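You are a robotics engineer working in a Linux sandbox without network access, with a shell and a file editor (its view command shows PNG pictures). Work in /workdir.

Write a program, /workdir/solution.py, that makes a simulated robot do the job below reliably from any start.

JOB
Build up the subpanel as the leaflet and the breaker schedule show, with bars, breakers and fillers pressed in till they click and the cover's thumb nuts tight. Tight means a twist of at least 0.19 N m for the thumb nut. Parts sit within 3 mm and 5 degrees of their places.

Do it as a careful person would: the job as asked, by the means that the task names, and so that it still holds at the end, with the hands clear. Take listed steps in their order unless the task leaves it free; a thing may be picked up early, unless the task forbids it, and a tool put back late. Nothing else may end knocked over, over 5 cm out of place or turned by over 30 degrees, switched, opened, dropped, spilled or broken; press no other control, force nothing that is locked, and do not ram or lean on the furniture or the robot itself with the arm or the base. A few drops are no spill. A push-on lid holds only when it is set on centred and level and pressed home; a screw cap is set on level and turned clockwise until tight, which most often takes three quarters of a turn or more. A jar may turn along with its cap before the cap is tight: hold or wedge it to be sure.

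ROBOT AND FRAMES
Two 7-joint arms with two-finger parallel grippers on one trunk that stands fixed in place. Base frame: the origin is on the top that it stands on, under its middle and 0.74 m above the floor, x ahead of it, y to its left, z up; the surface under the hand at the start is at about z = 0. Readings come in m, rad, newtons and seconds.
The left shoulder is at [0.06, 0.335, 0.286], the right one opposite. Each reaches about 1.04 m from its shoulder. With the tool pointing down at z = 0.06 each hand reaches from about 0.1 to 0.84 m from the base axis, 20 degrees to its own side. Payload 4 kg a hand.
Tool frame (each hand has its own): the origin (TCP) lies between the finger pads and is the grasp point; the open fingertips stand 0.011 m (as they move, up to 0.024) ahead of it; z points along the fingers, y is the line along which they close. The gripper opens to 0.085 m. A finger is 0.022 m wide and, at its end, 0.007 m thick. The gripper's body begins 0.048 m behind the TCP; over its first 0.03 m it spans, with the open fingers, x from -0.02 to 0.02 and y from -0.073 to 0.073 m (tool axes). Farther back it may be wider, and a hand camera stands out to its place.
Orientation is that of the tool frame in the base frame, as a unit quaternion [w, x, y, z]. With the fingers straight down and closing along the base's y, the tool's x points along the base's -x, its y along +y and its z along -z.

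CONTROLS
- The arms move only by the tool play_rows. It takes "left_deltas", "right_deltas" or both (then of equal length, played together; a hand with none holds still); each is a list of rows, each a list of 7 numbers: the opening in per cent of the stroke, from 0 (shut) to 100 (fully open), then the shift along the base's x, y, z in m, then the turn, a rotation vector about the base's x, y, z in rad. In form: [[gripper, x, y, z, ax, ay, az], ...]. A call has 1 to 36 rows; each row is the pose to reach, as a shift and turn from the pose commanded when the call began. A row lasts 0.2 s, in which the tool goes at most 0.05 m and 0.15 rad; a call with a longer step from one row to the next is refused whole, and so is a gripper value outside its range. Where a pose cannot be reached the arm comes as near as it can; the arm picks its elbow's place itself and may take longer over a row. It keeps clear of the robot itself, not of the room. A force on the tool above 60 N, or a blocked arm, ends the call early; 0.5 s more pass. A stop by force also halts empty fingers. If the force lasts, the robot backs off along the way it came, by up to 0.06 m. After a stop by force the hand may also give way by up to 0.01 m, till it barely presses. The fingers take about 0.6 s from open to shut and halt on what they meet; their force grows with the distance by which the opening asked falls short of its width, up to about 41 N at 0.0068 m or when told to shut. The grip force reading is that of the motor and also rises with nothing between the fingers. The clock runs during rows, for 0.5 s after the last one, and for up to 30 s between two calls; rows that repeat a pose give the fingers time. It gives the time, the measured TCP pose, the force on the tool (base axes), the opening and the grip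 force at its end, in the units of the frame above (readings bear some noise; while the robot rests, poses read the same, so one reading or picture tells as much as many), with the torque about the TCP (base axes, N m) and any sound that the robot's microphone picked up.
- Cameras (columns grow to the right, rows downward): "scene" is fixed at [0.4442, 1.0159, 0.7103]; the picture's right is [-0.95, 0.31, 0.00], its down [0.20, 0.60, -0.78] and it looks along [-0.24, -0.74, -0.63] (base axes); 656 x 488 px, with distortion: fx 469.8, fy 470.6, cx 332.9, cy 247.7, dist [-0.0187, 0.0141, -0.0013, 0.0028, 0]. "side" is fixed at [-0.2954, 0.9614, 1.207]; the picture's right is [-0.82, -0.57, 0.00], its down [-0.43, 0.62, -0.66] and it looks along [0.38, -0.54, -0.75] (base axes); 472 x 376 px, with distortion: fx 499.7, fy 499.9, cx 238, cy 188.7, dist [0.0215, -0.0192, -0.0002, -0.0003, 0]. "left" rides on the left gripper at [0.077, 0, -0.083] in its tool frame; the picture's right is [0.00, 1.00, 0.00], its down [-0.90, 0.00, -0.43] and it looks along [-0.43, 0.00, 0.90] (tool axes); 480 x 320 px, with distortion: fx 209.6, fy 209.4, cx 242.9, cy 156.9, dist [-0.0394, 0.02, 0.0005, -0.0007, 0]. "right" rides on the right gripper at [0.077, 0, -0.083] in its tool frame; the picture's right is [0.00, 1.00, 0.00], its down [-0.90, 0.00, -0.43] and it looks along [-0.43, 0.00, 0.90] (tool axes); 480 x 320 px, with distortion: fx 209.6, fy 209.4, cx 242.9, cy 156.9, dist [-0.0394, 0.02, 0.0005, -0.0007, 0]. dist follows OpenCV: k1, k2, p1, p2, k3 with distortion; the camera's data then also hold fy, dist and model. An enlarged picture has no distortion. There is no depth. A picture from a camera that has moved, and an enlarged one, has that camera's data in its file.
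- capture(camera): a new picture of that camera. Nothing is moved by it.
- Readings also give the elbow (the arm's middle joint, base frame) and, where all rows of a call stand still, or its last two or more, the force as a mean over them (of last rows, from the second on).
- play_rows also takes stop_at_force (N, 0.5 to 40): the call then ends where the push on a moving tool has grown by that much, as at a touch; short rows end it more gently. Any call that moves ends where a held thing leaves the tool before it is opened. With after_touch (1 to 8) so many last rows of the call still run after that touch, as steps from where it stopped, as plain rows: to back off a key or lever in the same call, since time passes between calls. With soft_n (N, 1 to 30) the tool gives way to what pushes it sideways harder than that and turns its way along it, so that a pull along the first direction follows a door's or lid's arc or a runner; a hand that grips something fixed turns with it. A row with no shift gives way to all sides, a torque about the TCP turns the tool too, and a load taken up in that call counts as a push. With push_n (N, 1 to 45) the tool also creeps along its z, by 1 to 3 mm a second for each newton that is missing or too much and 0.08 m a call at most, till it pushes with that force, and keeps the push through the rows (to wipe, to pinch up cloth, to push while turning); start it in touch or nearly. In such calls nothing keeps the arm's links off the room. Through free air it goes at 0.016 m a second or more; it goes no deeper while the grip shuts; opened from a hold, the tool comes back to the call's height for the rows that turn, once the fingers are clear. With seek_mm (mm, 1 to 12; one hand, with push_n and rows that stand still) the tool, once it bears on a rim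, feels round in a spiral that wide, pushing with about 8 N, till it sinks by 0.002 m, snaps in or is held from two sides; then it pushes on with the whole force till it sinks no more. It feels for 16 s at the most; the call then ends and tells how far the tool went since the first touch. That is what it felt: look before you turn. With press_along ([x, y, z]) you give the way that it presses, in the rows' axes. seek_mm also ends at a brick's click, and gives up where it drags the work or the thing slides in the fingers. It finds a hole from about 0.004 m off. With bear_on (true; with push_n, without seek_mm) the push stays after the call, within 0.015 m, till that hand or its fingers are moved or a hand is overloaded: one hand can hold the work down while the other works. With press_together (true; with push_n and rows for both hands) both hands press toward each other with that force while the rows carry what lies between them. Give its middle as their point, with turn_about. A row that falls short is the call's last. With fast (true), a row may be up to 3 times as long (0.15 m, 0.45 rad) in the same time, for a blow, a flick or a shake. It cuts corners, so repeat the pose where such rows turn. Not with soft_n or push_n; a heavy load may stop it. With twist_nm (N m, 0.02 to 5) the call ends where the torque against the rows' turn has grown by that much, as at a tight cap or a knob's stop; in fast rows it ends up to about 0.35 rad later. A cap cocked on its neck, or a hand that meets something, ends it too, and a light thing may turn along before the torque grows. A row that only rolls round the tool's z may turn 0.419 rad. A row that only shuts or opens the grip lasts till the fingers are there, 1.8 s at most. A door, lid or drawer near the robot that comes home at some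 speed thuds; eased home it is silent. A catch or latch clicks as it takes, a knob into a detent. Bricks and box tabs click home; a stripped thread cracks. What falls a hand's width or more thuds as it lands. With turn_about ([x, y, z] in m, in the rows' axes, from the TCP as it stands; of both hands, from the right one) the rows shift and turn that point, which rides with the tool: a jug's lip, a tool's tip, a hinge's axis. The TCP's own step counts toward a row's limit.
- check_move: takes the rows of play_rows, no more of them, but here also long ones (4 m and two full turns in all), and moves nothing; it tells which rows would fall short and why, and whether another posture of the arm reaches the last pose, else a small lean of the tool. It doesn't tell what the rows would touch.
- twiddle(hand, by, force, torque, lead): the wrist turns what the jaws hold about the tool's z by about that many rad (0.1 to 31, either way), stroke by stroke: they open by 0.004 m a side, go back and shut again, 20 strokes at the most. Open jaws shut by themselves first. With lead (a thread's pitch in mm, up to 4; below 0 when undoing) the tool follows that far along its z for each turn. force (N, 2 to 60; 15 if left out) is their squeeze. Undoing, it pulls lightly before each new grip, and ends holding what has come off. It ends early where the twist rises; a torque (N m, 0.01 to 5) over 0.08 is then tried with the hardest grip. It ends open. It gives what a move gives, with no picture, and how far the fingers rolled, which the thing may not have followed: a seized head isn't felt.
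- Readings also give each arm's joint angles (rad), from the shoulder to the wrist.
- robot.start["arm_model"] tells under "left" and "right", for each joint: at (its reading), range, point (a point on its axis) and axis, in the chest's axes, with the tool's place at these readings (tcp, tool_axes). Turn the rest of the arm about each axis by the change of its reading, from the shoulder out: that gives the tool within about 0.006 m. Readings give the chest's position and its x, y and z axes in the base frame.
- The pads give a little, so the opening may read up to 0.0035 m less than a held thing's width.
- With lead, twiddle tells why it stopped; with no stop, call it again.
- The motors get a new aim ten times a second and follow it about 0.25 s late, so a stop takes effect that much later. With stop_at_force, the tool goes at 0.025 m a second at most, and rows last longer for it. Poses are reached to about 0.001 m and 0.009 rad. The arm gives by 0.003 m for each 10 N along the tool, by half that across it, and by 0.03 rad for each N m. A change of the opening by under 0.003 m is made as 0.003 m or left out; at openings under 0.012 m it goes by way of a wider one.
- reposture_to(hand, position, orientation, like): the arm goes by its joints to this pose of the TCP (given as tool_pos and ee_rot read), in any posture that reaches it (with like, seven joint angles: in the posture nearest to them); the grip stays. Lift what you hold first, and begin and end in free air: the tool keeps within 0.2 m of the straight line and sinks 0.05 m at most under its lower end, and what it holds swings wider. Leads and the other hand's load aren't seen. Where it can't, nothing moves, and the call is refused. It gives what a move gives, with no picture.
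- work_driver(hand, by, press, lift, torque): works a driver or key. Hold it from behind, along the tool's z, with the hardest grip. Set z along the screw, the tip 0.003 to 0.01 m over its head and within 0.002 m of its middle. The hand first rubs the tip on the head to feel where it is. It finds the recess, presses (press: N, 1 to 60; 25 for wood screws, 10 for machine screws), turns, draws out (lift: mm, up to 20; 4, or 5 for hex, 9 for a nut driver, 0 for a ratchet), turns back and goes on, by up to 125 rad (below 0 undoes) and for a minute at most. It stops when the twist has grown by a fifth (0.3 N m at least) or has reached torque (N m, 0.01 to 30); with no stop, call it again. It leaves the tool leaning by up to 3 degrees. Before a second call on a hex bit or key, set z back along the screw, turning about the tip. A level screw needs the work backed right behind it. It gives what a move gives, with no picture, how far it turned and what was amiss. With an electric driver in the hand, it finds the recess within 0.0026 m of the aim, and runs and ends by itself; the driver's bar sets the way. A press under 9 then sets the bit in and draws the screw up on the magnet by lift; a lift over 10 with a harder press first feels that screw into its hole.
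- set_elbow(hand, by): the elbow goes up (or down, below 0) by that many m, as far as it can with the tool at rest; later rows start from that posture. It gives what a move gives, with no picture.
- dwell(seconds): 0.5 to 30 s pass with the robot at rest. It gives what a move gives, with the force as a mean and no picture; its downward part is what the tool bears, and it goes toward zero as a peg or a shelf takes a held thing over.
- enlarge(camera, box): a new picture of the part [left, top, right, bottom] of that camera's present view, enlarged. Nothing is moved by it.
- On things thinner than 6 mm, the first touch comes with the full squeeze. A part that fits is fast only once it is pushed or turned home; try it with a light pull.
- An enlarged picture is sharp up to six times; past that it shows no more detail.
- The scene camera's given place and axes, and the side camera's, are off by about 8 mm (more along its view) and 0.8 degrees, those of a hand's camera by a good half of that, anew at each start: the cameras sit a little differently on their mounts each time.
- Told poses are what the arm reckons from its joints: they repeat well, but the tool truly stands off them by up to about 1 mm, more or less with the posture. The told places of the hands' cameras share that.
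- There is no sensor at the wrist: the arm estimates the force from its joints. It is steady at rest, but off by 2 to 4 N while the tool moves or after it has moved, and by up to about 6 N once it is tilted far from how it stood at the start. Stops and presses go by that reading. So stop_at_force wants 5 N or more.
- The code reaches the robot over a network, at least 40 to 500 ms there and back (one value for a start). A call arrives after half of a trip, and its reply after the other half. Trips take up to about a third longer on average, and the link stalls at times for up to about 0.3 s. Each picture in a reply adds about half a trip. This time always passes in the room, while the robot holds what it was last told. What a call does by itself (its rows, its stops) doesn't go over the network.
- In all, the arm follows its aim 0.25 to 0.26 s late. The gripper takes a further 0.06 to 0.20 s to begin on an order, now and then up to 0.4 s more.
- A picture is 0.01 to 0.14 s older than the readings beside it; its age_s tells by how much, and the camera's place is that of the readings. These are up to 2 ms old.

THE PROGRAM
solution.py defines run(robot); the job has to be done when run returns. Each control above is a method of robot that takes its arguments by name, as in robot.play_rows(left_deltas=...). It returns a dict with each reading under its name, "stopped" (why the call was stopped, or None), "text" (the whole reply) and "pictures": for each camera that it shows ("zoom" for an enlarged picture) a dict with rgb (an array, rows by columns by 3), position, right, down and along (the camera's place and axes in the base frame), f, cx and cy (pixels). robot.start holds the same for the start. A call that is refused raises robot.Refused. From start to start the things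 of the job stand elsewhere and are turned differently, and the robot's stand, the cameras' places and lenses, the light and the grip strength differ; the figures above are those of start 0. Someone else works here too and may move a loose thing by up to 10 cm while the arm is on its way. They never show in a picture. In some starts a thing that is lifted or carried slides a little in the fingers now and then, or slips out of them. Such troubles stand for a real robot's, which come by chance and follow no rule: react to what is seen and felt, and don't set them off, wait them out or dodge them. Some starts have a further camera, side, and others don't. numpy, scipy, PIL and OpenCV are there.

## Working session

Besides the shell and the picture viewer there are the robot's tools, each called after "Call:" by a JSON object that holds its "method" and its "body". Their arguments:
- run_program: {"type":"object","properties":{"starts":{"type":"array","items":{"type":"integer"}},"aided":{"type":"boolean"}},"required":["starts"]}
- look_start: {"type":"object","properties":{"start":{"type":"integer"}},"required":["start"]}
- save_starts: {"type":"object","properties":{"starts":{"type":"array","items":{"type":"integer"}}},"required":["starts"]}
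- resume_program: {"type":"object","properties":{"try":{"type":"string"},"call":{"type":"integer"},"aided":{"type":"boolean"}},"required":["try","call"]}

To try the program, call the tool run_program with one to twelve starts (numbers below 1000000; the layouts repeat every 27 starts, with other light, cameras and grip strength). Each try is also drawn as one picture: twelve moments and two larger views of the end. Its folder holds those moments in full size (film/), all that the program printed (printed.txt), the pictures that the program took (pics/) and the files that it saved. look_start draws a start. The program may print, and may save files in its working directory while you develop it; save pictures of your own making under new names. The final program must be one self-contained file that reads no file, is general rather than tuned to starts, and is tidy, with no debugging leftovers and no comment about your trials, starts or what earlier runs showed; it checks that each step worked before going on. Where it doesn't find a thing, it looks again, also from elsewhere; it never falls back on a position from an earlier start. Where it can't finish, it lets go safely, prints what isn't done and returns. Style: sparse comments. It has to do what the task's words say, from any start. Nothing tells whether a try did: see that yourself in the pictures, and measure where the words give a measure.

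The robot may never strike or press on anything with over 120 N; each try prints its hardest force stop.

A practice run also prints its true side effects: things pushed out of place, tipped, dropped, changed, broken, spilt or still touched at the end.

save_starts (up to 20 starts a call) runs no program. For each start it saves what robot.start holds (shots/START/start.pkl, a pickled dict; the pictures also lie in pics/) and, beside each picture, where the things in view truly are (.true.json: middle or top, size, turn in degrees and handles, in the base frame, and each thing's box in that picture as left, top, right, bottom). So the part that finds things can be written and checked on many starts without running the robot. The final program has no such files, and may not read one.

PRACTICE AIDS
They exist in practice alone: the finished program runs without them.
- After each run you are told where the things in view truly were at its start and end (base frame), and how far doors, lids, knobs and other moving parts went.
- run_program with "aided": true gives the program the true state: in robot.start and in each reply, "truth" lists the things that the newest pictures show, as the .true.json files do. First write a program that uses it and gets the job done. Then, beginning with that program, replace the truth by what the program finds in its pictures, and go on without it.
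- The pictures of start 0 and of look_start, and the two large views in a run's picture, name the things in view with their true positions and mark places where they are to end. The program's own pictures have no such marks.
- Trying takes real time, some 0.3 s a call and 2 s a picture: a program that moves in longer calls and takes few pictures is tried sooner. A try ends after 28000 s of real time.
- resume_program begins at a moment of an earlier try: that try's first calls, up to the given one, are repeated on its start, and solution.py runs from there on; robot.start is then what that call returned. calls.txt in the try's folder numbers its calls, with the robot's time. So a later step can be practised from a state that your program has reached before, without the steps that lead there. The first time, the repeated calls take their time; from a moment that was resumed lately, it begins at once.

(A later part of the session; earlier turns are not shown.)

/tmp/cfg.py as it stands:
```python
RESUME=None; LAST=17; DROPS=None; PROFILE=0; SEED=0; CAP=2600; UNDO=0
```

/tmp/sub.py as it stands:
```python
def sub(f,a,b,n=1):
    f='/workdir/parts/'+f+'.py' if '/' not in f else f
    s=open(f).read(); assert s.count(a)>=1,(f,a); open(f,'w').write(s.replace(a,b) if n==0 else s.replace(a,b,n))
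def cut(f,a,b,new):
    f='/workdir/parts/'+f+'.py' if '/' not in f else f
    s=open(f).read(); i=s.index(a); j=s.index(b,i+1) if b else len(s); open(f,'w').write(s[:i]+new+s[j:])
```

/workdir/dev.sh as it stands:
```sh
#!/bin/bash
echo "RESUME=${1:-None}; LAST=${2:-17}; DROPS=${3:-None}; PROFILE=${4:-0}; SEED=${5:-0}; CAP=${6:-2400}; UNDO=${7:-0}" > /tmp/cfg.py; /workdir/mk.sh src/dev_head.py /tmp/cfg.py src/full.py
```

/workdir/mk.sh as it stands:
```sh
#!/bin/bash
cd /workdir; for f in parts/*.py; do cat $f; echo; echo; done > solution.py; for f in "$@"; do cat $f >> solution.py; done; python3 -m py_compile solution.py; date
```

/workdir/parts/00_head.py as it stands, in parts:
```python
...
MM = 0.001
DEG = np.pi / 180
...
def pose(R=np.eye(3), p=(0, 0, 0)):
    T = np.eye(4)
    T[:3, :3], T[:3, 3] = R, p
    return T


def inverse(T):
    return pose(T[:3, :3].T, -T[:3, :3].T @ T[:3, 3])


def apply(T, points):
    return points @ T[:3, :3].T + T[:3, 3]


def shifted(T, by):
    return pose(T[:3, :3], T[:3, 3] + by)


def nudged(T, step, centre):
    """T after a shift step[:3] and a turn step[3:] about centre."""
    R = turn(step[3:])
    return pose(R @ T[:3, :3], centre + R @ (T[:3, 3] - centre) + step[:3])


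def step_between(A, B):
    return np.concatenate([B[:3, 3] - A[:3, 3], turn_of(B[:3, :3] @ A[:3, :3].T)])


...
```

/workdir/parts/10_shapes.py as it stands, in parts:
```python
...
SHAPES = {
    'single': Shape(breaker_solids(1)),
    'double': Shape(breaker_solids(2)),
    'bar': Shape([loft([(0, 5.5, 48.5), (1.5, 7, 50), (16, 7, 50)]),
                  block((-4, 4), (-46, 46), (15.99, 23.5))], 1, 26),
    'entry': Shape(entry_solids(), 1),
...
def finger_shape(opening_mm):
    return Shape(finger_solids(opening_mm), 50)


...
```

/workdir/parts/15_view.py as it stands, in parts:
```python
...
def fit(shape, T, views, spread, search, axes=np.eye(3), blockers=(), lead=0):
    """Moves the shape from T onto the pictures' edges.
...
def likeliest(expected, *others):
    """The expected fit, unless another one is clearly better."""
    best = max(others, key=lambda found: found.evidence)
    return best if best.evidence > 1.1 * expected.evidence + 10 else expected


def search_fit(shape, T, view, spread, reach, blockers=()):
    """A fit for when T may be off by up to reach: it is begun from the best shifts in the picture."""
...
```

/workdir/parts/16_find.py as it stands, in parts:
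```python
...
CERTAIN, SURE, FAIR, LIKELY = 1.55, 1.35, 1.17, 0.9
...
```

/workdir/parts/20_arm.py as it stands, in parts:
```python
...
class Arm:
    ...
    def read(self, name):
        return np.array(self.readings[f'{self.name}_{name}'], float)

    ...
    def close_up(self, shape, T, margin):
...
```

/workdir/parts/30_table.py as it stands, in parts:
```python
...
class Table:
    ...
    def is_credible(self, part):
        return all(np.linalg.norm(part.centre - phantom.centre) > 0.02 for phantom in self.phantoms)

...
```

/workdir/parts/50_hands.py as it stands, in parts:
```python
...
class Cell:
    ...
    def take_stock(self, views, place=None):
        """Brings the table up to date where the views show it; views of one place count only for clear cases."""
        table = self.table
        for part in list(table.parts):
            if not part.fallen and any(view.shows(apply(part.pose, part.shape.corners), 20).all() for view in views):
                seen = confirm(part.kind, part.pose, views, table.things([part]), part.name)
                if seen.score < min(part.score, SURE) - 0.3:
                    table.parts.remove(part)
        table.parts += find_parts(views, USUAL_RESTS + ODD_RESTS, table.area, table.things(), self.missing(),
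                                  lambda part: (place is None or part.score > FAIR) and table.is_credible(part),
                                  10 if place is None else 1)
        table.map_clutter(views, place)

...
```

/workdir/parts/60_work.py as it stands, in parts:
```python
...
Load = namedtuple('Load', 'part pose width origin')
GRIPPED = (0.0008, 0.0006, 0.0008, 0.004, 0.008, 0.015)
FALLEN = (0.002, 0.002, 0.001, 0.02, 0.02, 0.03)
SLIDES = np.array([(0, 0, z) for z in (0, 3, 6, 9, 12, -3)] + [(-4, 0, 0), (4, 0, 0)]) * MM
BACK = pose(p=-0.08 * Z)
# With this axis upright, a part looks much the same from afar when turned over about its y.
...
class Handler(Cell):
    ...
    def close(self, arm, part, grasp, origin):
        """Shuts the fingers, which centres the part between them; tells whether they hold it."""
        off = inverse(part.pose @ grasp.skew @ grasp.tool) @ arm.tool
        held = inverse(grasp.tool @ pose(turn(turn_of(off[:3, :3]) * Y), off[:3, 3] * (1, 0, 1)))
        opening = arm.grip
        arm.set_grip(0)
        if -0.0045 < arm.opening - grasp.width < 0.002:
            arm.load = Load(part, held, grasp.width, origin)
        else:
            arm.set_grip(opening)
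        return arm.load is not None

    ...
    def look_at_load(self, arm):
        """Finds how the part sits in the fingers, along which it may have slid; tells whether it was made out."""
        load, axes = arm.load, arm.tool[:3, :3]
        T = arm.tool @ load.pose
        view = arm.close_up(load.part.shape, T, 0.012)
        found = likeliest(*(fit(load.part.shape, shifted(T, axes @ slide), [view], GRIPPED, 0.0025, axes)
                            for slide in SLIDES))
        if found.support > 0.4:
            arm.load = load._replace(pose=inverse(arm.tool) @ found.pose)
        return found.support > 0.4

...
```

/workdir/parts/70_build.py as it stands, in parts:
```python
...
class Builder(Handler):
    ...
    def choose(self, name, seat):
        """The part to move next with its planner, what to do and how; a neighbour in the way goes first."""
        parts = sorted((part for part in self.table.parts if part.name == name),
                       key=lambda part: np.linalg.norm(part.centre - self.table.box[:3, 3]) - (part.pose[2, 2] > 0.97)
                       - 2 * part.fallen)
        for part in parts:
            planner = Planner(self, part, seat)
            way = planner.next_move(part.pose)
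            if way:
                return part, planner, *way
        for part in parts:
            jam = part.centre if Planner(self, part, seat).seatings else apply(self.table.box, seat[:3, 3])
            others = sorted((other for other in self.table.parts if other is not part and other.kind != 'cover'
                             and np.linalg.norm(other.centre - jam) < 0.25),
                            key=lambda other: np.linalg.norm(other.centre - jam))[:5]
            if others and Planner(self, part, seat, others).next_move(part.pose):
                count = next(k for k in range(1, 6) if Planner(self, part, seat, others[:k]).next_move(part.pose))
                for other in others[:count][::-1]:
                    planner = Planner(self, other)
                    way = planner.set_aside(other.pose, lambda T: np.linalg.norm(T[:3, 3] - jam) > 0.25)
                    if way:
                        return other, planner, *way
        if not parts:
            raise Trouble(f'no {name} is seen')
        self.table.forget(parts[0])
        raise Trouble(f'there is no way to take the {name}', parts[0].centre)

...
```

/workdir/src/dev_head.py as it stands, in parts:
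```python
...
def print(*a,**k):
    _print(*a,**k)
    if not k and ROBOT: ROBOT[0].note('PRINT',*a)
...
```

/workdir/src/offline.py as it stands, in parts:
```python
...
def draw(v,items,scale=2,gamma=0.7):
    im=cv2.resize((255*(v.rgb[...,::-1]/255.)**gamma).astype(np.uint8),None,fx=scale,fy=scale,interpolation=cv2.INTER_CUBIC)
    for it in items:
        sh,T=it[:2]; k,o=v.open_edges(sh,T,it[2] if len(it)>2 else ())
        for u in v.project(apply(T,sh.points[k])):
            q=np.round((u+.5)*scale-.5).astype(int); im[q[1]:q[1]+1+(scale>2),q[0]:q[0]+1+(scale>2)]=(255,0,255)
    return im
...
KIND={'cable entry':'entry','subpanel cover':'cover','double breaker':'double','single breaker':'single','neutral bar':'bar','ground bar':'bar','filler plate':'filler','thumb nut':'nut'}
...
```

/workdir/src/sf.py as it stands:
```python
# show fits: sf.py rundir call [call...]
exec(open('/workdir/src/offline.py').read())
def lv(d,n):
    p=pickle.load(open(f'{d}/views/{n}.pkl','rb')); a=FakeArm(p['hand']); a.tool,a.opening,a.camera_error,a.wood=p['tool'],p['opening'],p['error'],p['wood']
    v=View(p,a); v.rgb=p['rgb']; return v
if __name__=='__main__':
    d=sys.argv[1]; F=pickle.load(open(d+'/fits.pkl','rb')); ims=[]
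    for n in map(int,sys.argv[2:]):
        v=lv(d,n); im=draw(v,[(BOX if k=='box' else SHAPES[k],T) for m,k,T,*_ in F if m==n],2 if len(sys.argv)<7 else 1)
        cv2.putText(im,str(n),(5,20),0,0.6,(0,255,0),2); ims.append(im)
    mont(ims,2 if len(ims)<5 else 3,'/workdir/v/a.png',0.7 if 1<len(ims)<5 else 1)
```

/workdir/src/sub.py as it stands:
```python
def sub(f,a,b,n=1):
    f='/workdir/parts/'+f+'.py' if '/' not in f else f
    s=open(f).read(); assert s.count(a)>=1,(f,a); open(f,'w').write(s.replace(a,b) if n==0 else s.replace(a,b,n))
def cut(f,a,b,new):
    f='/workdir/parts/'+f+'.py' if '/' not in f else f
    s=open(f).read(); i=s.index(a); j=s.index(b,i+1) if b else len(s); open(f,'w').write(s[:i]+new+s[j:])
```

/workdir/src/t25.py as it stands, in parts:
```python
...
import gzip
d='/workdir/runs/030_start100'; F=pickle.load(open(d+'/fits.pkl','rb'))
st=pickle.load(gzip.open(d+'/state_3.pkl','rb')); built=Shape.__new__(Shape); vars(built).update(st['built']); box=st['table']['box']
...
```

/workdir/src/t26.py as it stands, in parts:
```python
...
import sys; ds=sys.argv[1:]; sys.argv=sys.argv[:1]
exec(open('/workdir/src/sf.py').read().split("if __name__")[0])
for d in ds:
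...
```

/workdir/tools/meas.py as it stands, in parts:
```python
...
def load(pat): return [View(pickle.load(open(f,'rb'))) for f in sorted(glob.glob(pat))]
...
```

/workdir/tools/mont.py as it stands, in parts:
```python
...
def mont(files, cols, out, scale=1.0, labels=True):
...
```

View /workdir/v/a.png

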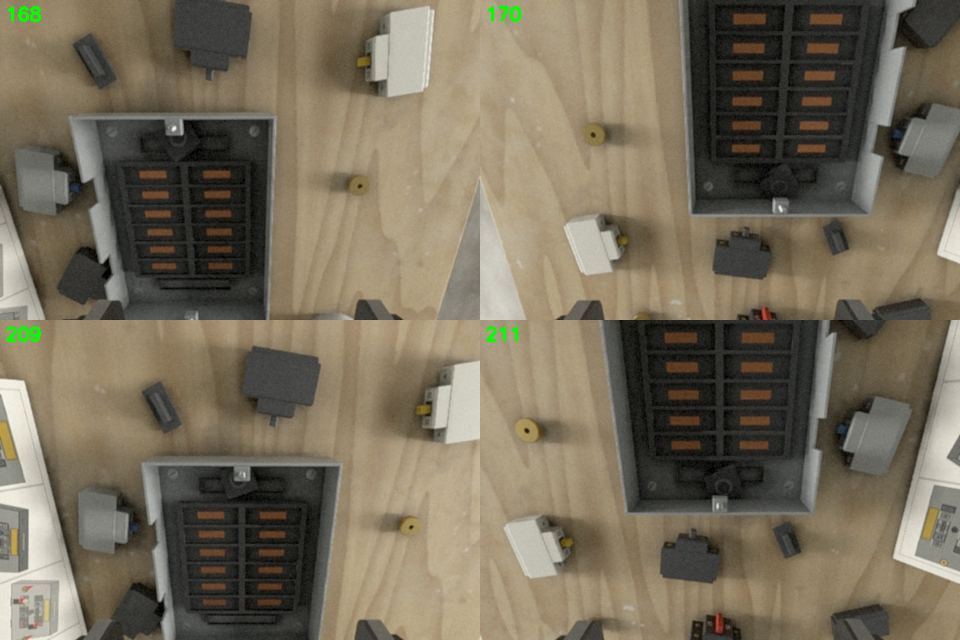

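```bash
cd /workdir && cat > /tmp/e.py <<'E'
exec(open('/workdir/src/sub.py').read())
sub('60_work',"""        if -0.0045 < arm.opening - grasp.width < 0.002:
            arm.load = Load(part, held, grasp.width, origin)
""","""        if -0.0045 < arm.opening - grasp.width < (0.006 if part.fallen else 0.002):
            arm.load = Load(part, held, max(grasp.width, arm.opening - MM), origin)
""")
sub('50_hands',"""lambda part: (place is None or part.score > FAIR) and table.is_credible(part),
                                  10 if place is None else 1)""","""lambda part: place is None and table.is_credible(part), 10 if place is None else 1)""")
sub('70_build',"""                       - 2 * part.fallen)""","""                       - 2 * (part.score < SURE))""")
E
python3 /tmp/e.py; grep -n "\.score" parts/*.py | cut -c1-150; grep -B14 -A3 "other hand missed" runs/031_start124/trace.txt | cut -c1-200
```

```text
parts/16_find.py:171:        self.kind, self.name, self.pose, self.score, self.shape = kind, name, T, score, SHAPES[kind]
parts/16_find.py:201:        if part.score < CERTAIN:
parts/16_find.py:203:            part = max([part, *rivals], key=lambda rival: rival.score)
parts/16_find.py:216:            if part.score > CERTAIN:
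parts/16_find.py:218:            elif part.score > SURE or credible(part):
parts/16_find.py:220:        for part in filter(is_wanted, sorted(doubtful, key=lambda part: -part.score)):
parts/16_find.py:221:            if part.score > least:
parts/30_table.py:20:        if part.score < SURE:
parts/50_hands.py:151:                if seen.score < min(part.score, SURE) - 0.3:
parts/60_work.py:38:            seen, least = Part(part.kind, part.name, found.pose, found.support), min(0.6 * part.score, 0.4)
parts/60_work.py:42:        if seen.score < least:
parts/60_work.py:46:        part.name, part.pose, part.score = seen.name, seen.pose, max(part.score, seen.score)
parts/60_work.py:94:            part.pose, part.score, part.fallen = shifted(part.pose, shift), SURE, False
parts/60_work.py:122:        part.pose, part.score, part.fallen = settled(part.kind, goal), SURE, False
parts/70_build.py:135:                       - 2 * (part.score < SURE))
231 509s play r set_grip<close<pick p[ 147.9 -720.3   26.7] F[-2. -0.  0.] w24.0 
232 510s play r rise<pick<bring p[ 148.  -720.3  127.5] F[-1. -2. -0.] w24.0 
233 515s play r travel<reach<hand_over p[335.4 -13.7 156.2] F[-2. -4. -0.] w24.0 
234 0s chec r can_follow<reach<hand_over 
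235 0s enla r close_up<look_at_load<hand_over 
    load moved [ 0.8 -0.7 -0.1 -0.  -0.1  0.6] True true-est [ 0.2  3.6 -2.6] z0.139 tilt 45 yaw -81.0
236 520s play l travel<hand_over<bring p[383.1  74.9 218.3] F[-1. -1. -2.] w24.0 
237 0s enla l close_up<hand_over<bring 
238 522s play l hand_over<bring<install p[387.1  35.9 179.4] F[-1. -1. -1.] w24.0 
239 523s play l feel<hand_over<bring p[387.2  18.5 164. ] F[-2.  6.  3.] w24.0 
240 525s play l set_grip<close<hand_over p[387.2  20.8 163.5] F[-1.  7. -0.] w0.0 
241 526s play l set_grip<close<hand_over p[386.9  18.6 163.8] F[-2.  6.  3.] w25.2 
242 528s play l hand_over<bring<install p[385.9  73.2 218.8] F[-1.  0. -2.] w24.0 
243 532s play l travel<park<hand_over p[116.7 655.3 301. ] F[-1.  0. -1.] w24.0 
    PRINT Trouble with the neutral bar: the other hand missed the neutral bar
244 537s play r travel<reach<set_down p[ 148.1 -719.7  126.5] F[-1. -2. -2.] w24.0 
245 0s chec r can_follow<reach<set_down 
246 0s enla r close_up<look_at_load<set_down 
```

```bash
cd /workdir && for r in runs/028* runs/03*; do grep -E -A8 "close_up<look_at_load<hand_over" $r/trace.txt | grep -E "load moved|feel<hand|close<hand_over" | head -9 | sed 's/play //; s/<hand_over[<a-z]*//; s/  */ /g' | awk -v r=${r:5} '{printf "%s %s\n", r, $0}' | cut -c1-150; done
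```

```text
028_start37  load moved [ 0.4 0. 0.4 -0. 0.3 -0. ] True true-est [-0. 0.8 -0.8] z0.141 tilt 45 yaw -12.0
028_start37  load moved [-0.6 -1. -0.6 0. 0. -0.4] True true-est [1.1 0.5 0.3] z0.142 tilt 46 yaw -90.0
028_start37 340 835s l _fake<feel p[385.9 20.1 162.1] F[-0. -2. 1.] w24.0 
028_start76  load moved [ 0.1 0.9 -0.1 0. 0.1 0.3] True true-est [-1.9 0.9 -2.5] z0.14 tilt 45 yaw 105.0
028_start76 219 454s r _fake<feel p[281.7 -26.2 161.4] F[-0. 0. -1.] w24.4 
028_start76  load moved [-1. -0.1 0.4 -0. 0. -0.2] True true-est [-1. -0.1 -0.3] z0.142 tilt 45 yaw -1.0
030_start100  load moved [-0.1 -0.2 -0.5 -0. 0.7 0.7] True true-est [-0.3 -1. -0.6] z0.142 tilt 45 yaw 74.0
030_start100 214 439s r feel p[379.4 -28.5 163.4] F[-2. 3. -3.] w24.4 
030_start100 215 440s r set_grip<close p[379.6 -28.2 163.6] F[-3. 3. -3.] w8.0 
030_start100  load moved [-0.4 -1.3 -0.5 -0. 0.2 0.1] True true-est [-1.4 4.1 -2.9] z0.138 tilt 45 yaw -80.0
030_start100 416 993s l feel p[387.2 20. 164. ] F[1. 5. 6.] w24.0 
030_start100 417 994s l set_grip<close p[388. 21.8 162.8] F[0. 7. 2.] w0.0 
030_start100 418 995s l set_grip<close p[387.1 19.3 163.4] F[1. 4. 5.] w25.6 
030_start100  load moved [-1.8 -1. -1. 0. 0.2 0.1] True true-est [-0.2 2.3 -0.7] z0.141 tilt 47 yaw -90.0
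030_start100 490 1189s l feel p[385. 19.4 160.3] F[ 1. -1. 0.] w23.6 
030_start60  load moved [ 1.3 -0.6 0.5 -0. 0.4 -0.2] True true-est [ 0.7 0.5 -0.6] z0.142 tilt 45 yaw 14.0
030_start60  load moved [-0.2 0. -0.1 0. 0.3 0.1] True true-est [ 0.4 -1.1 0.3] z0.142 tilt 45 yaw -90.0
030_start60 283 680s l feel p[382.7 17.5 162.2] F[-0. -0. 0.] w23.9 
030_start60 284 681s l set_grip<close p[382.8 18.3 162.3] F[-0. -0. 1.] w8.0 
031_start108  load moved [ 0.9 1.1 -0. -0. 0. -0.1] True true-est [-0.1 0.5 0.4] z0.142 tilt 45 yaw -105.0
031_start108 175 443s l feel p[282.4 -22.8 163.9] F[-3. -2. -1.] w24.4 
031_start108 176 445s l set_grip<close p[282.5 -22.7 164.1] F[-2. -1. -1.] w8.1 
031_start108  load moved [ 1.3 1. -0.3 0.1 -0.2 -0.3] True true-est [ 1.7 -0.4 -1.3] z0.141 tilt 46 yaw 91.0
031_start108 206 509s r feel p[ 338.2 -122.8 161.6] F[-0. -1. 1.] w23.9 
031_start108 207 511s r set_grip<close p[ 338.3 -122.9 160.9] F[-0. 1. 1.] w8.1 
031_start119  load moved [ 0.3 0.3 0.2 -0. 0.1 0.3] True true-est [-0.9 2.2 -1.1] z0.141 tilt 45 yaw -110.0
031_start119 239 586s l feel p[340.8 31.9 160. ] F[-1. -1. -1.] w23.9 
031_start119 240 588s l set_grip<close p[341.3 31.7 160.9] F[-1. -2. 2.] w8.4 
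031_start119  load moved [-0.2 -0.5 -0.3 -0. 0.1 0.4] True true-est [ 0.3 -0.3 0.1] z0.143 tilt 45 yaw -90.0
031_start119 291 704s l feel p[383.2 19.7 163.1] F[ 0. -1. -1.] w23.9 
031_start119 292 706s l set_grip<close p[383.5 19.8 163.2] F[-2. 0. 1.] w8.0 
031_start124  load moved [ 0.8 -0.7 -0.1 -0. -0.1 0.6] True true-est [ 0.2 3.6 -2.6] z0.139 tilt 45 yaw -81.0
031_start124 239 523s l feel p[387.2 18.5 164. ] F[-2. 6. 3.] w24.0 
031_start124 240 525s l set_grip<close p[387.2 20.8 163.5] F[-1. 7. -0.] w0.0 
031_start124 241 526s l set_grip<close p[386.9 18.6 163.8] F[-2. 6. 3.] w25.2 
031_start124  load moved [ 0.6 0.2 0.2 0. 0.1 -0.4] True true-est [ 1.1 -0.7 0.5] z0.142 tilt 46 yaw -90.0
031_start124 265 572s l feel p[384.1 18.8 162.9] F[-2. 1. -2.] w24.0 
031_start124 266 573s l set_grip<close p[384.2 19.2 162.5] F[-2. 2. -3.] w8.0 
031_start124  load moved [-0.4 -0.6 -0.9 -0. -0.3 0.1] True true-est [-0. -0.5 0.7] z0.143 tilt 45 yaw -90.0
031_start124 315 674s l feel p[383.3 18.1 163.4] F[-1. -0. -2.] w24.0 
```

```bash
cd /workdir && cat > src/t27.py <<'E'
import sys; A=sys.argv[1:]; sys.argv=sys.argv[:1]
exec(open('/workdir/src/sf.py').read().split("if __name__")[0])
ims=[]
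for a in A:
    r,n=a.split(':'); n=int(n); d=glob.glob('/workdir/runs/'+r.replace('s','_start'))[0]; F=pickle.load(open(d+'/fits.pkl','rb'))
    m,k,T,prior,tr=[f for f in F if f[0]==n-2][0]; g=lv(d,n-2); v=lv(d,n); sh=SHAPES['bar']
    bl=[(finger_shape(round(g.opening/MM)),g.tool)]
    f=search_fit(sh,T,v,(0.002,)*3+(0.01,)*3,0.008,bl)
    s=step_between(T,f.pose); print(a,'%.2f'%f.support,'step in bar axes',(s[:3]@T[:3,:3]*1000).round(1),np.degrees(s[3:]@T[:3,:3]).round(1))
    tr=tr['things'] if isinstance(tr,dict) else tr
    for P in (T,f.pose):
        c=apply(P,sh.centre); t=min((t for t in tr if 'bar' in t['name']),key=lambda t:np.linalg.norm(c-t['centre'])); print('   true-est in bar axes',((t['centre']-c)@T[:3,:3]*1000).round(1))
    ims+= [draw(g,[(sh,T)],3)[::2,::2],draw(v,[(sh,f.pose,bl),bl[0]],3)[::2,::2]]
mont(ims,2,'/workdir/v/a.png',0.9)
E
OMP_NUM_THREADS=1 python3 src/t27.py 031s124:237 030s100:414
```

```text
031s124:237 0.27 step in bar axes [ 2.2  2.7 -1.5] [ 0.  -0.1  0. ]
   true-est in bar axes [-4.4  0.1  0.7]
   true-est in bar axes [-6.6 -2.6  2.2]
030s100:414 0.32 step in bar axes [ 1.7  2.  -0.6] [ 0.  -0.3 -0.1]
   true-est in bar axes [-4.9 -1.4  0.8]
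   true-est in bar axes [-6.5 -3.4  1.4]
```

View /workdir/v/a.png

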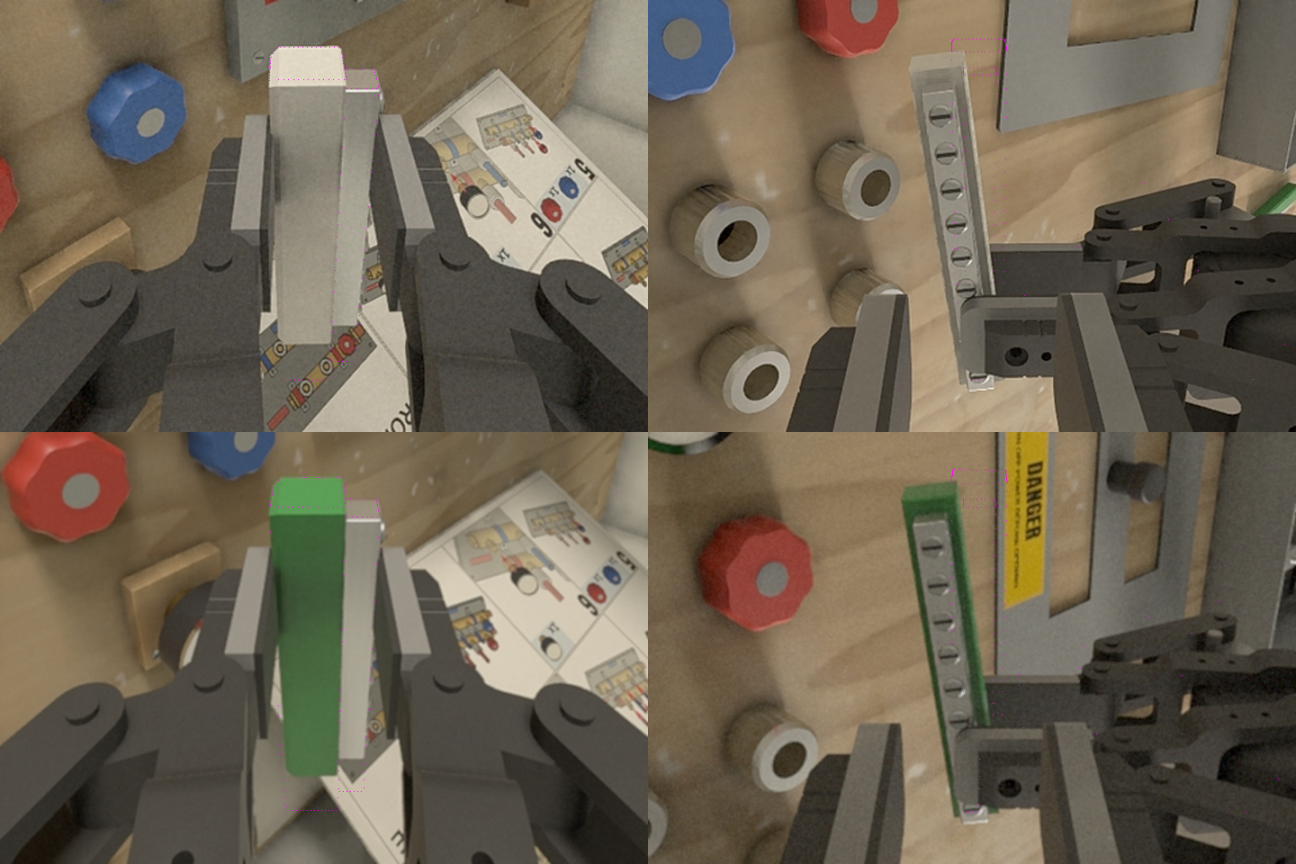

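```bash
cd /workdir && cat > /tmp/e.py <<'E'
exec(open('/workdir/src/sub.py').read())
sub('60_work',"""SLIDES = np.array([(0, 0, z) for z in (0, 3, 6, 9, 12, -3)] + [(-4, 0, 0), (4, 0, 0)]) * MM
""","""SLIDES = [pose(p=np.array(by) * MM) for by in [(0, 0, z) for z in (0, 3, 6, 9, 12, -3)] + [(-4, 0, 0), (4, 0, 0)]]
PIVOTS = [nudged(np.eye(4), np.r_[0, 0, 0, angle * DEG * Y], 0.018 * Z) for angle in (-15, -10, -5, 5, 10, 15)]
""")
sub('60_work',"""along which it may have slid; tells whether it was made out.\"\"\"
        load, axes = arm.load, arm.tool[:3, :3]
        T = arm.tool @ load.pose
        view = arm.close_up(load.part.shape, T, 0.012)
        found = likeliest(*(fit(load.part.shape, shifted(T, axes @ slide), [view], GRIPPED, 0.0025, axes)
                            for slide in SLIDES))
""","""where it may have slid or swung; tells whether it was made out.\"\"\"
        load, tool = arm.load, arm.tool
        view = arm.close_up(load.part.shape, tool @ load.pose, 0.012)
        found = likeliest(*(fit(load.part.shape, tool @ change @ load.pose, [view], GRIPPED, 0.0025, tool[:3, :3])
                            for change in SLIDES + PIVOTS * (load.part.kind == 'bar')))
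""")
sub('60_work',"arm.load = load._replace(pose=inverse(arm.tool) @ found.pose)","arm.load = load._replace(pose=inverse(tool) @ found.pose)")
E
python3 /tmp/e.py; cat > src/t28.py <<'E'
import sys; kinds=sys.argv[1].split(','); ds=sys.argv[2:]; sys.argv=sys.argv[:1]
exec(open('/workdir/src/sf.py').read().split("if __name__")[0])
for d in ds:
    F=pickle.load(open(d+'/fits.pkl','rb')); lines={int(l.split()[0]):l for l in open(d+'/trace.txt') if l[0].isdigit()}
    for n,kind,T,prior,tr in F:
        if kind in kinds and prior is not None and 'look_at_load' in lines.get(n,''):
            v=lv(d,n); sh=SHAPES[kind]; tool=v.tool; held=inverse(tool)@prior
            fs=[fit(sh,tool@c@held,[v],GRIPPED,0.0025,tool[:3,:3]) for c in SLIDES+PIVOTS]; a=likeliest(*fs[:len(SLIDES)]); b=likeliest(*fs)
            tr=tr['things'] if isinstance(tr,dict) else tr or []
            def err(P):
                c=apply(P,sh.centre); t=min((t for t in tr if KIND.get(t['name'])==kind),key=lambda t:np.linalg.norm(c-t['centre']),default=None); return t and (((t['centre']-c)*1000).round(1),t['tilt'])
            if a is not b or a.support<0.5: print(d[-12:],n,kind,lines[n].split()[-1][-10:],'%.2f %.0f -> %.2f %.0f'%(a.support,a.evidence,b.support,b.evidence),'turn %.1f'%np.degrees(step_between(prior,b.pose)[3:]@tool[:3,1]),err(a.pose),err(b.pose),'tilt %.0f'%np.degrees(np.arccos(b.pose[2,2])))
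E
OMP_NUM_THREADS=1 timeout 570 python3 src/t28.py bar runs/028* runs/03* & OMP_NUM_THREADS=1 timeout 570 python3 src/t28.py single,double,entry,filler,nut,cover runs/030_start100 runs/031_start119 runs/031_start124 runs/030_start60 > /tmp/o2; wait; echo; cat /tmp/o2
```

```text
/028_start37 347 bar d<set_down 0.73 59 -> 0.88 77 turn 4.9 (array([-0.2,  0.5, -2.5]), 3) (array([-0.8,  0.4,  0.7]), 3) tilt 5
030_start100 412 bar <hand_over 0.54 39 -> 0.66 60 turn 8.5 (array([-1.4,  4.1, -2.9]), 45) (array([ 0. ,  1.5, -0.8]), 45) tilt 45
030_start100 423 bar d<set_down 0.57 44 -> 0.78 82 turn 10.0 (array([ 0.4,  1.6, -7.3]), 90) (array([ 0.2,  0.4, -1.7]), 90) tilt 90

030_start100 1090 filler load<lower 0.60 78 -> 0.61 80 turn -5.1 (array([-0.6,  1.9,  1.3]), 0) (array([-0. ,  0.4, -1.3]), 0) tilt 5
030_start100 1110 filler load<lower 0.54 57 -> 0.66 95 turn 10.0 (array([0.2, 0.9, 1.4]), 0) (array([0.1, 0.4, 2.2]), 0) tilt 10
031_start124 362 double d<set_down 0.39 20 -> 0.39 20 turn 0.1 (array([2.9, 0.3, 1.7]), 2) (array([2.9, 0.3, 1.7]), 2) tilt 1
031_start124 614 double d<set_down 0.45 42 -> 0.45 42 turn 0.4 (array([ 0.6,  0.7, -6.1]), 2) (array([ 0.6,  0.7, -6.1]), 2) tilt 0
/030_start60 383 single d<set_down 0.57 53 -> 0.67 74 turn 4.8 (array([-0.9,  1.7, -3.9]), 90) (array([-0.4,  0.5,  0.5]), 90) tilt 90Traceback (most recent call last):
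  File "/workdir/src/t28.py", line 4, in <module>
    F=pickle.load(open(d+'/fits.pkl','rb')); lines={int(l.split()[0]):l for l in open(d+'/trace.txt') if l[0].isdigit()}
                  ~~~~^^^^^^^^^^^^^^^^^^^^
FileNotFoundError: [Errno 2] No such file or directory: 'runs/030_start48/fits.pkl'
```

```bash
cd /workdir && ./dev.sh None 17 None 0 0 3600 0; free -m | head -2
```

```text
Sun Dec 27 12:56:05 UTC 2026
               total        used        free      shared  buff/cache   available
Mem:            3984         388        3220          13         618        3596
```

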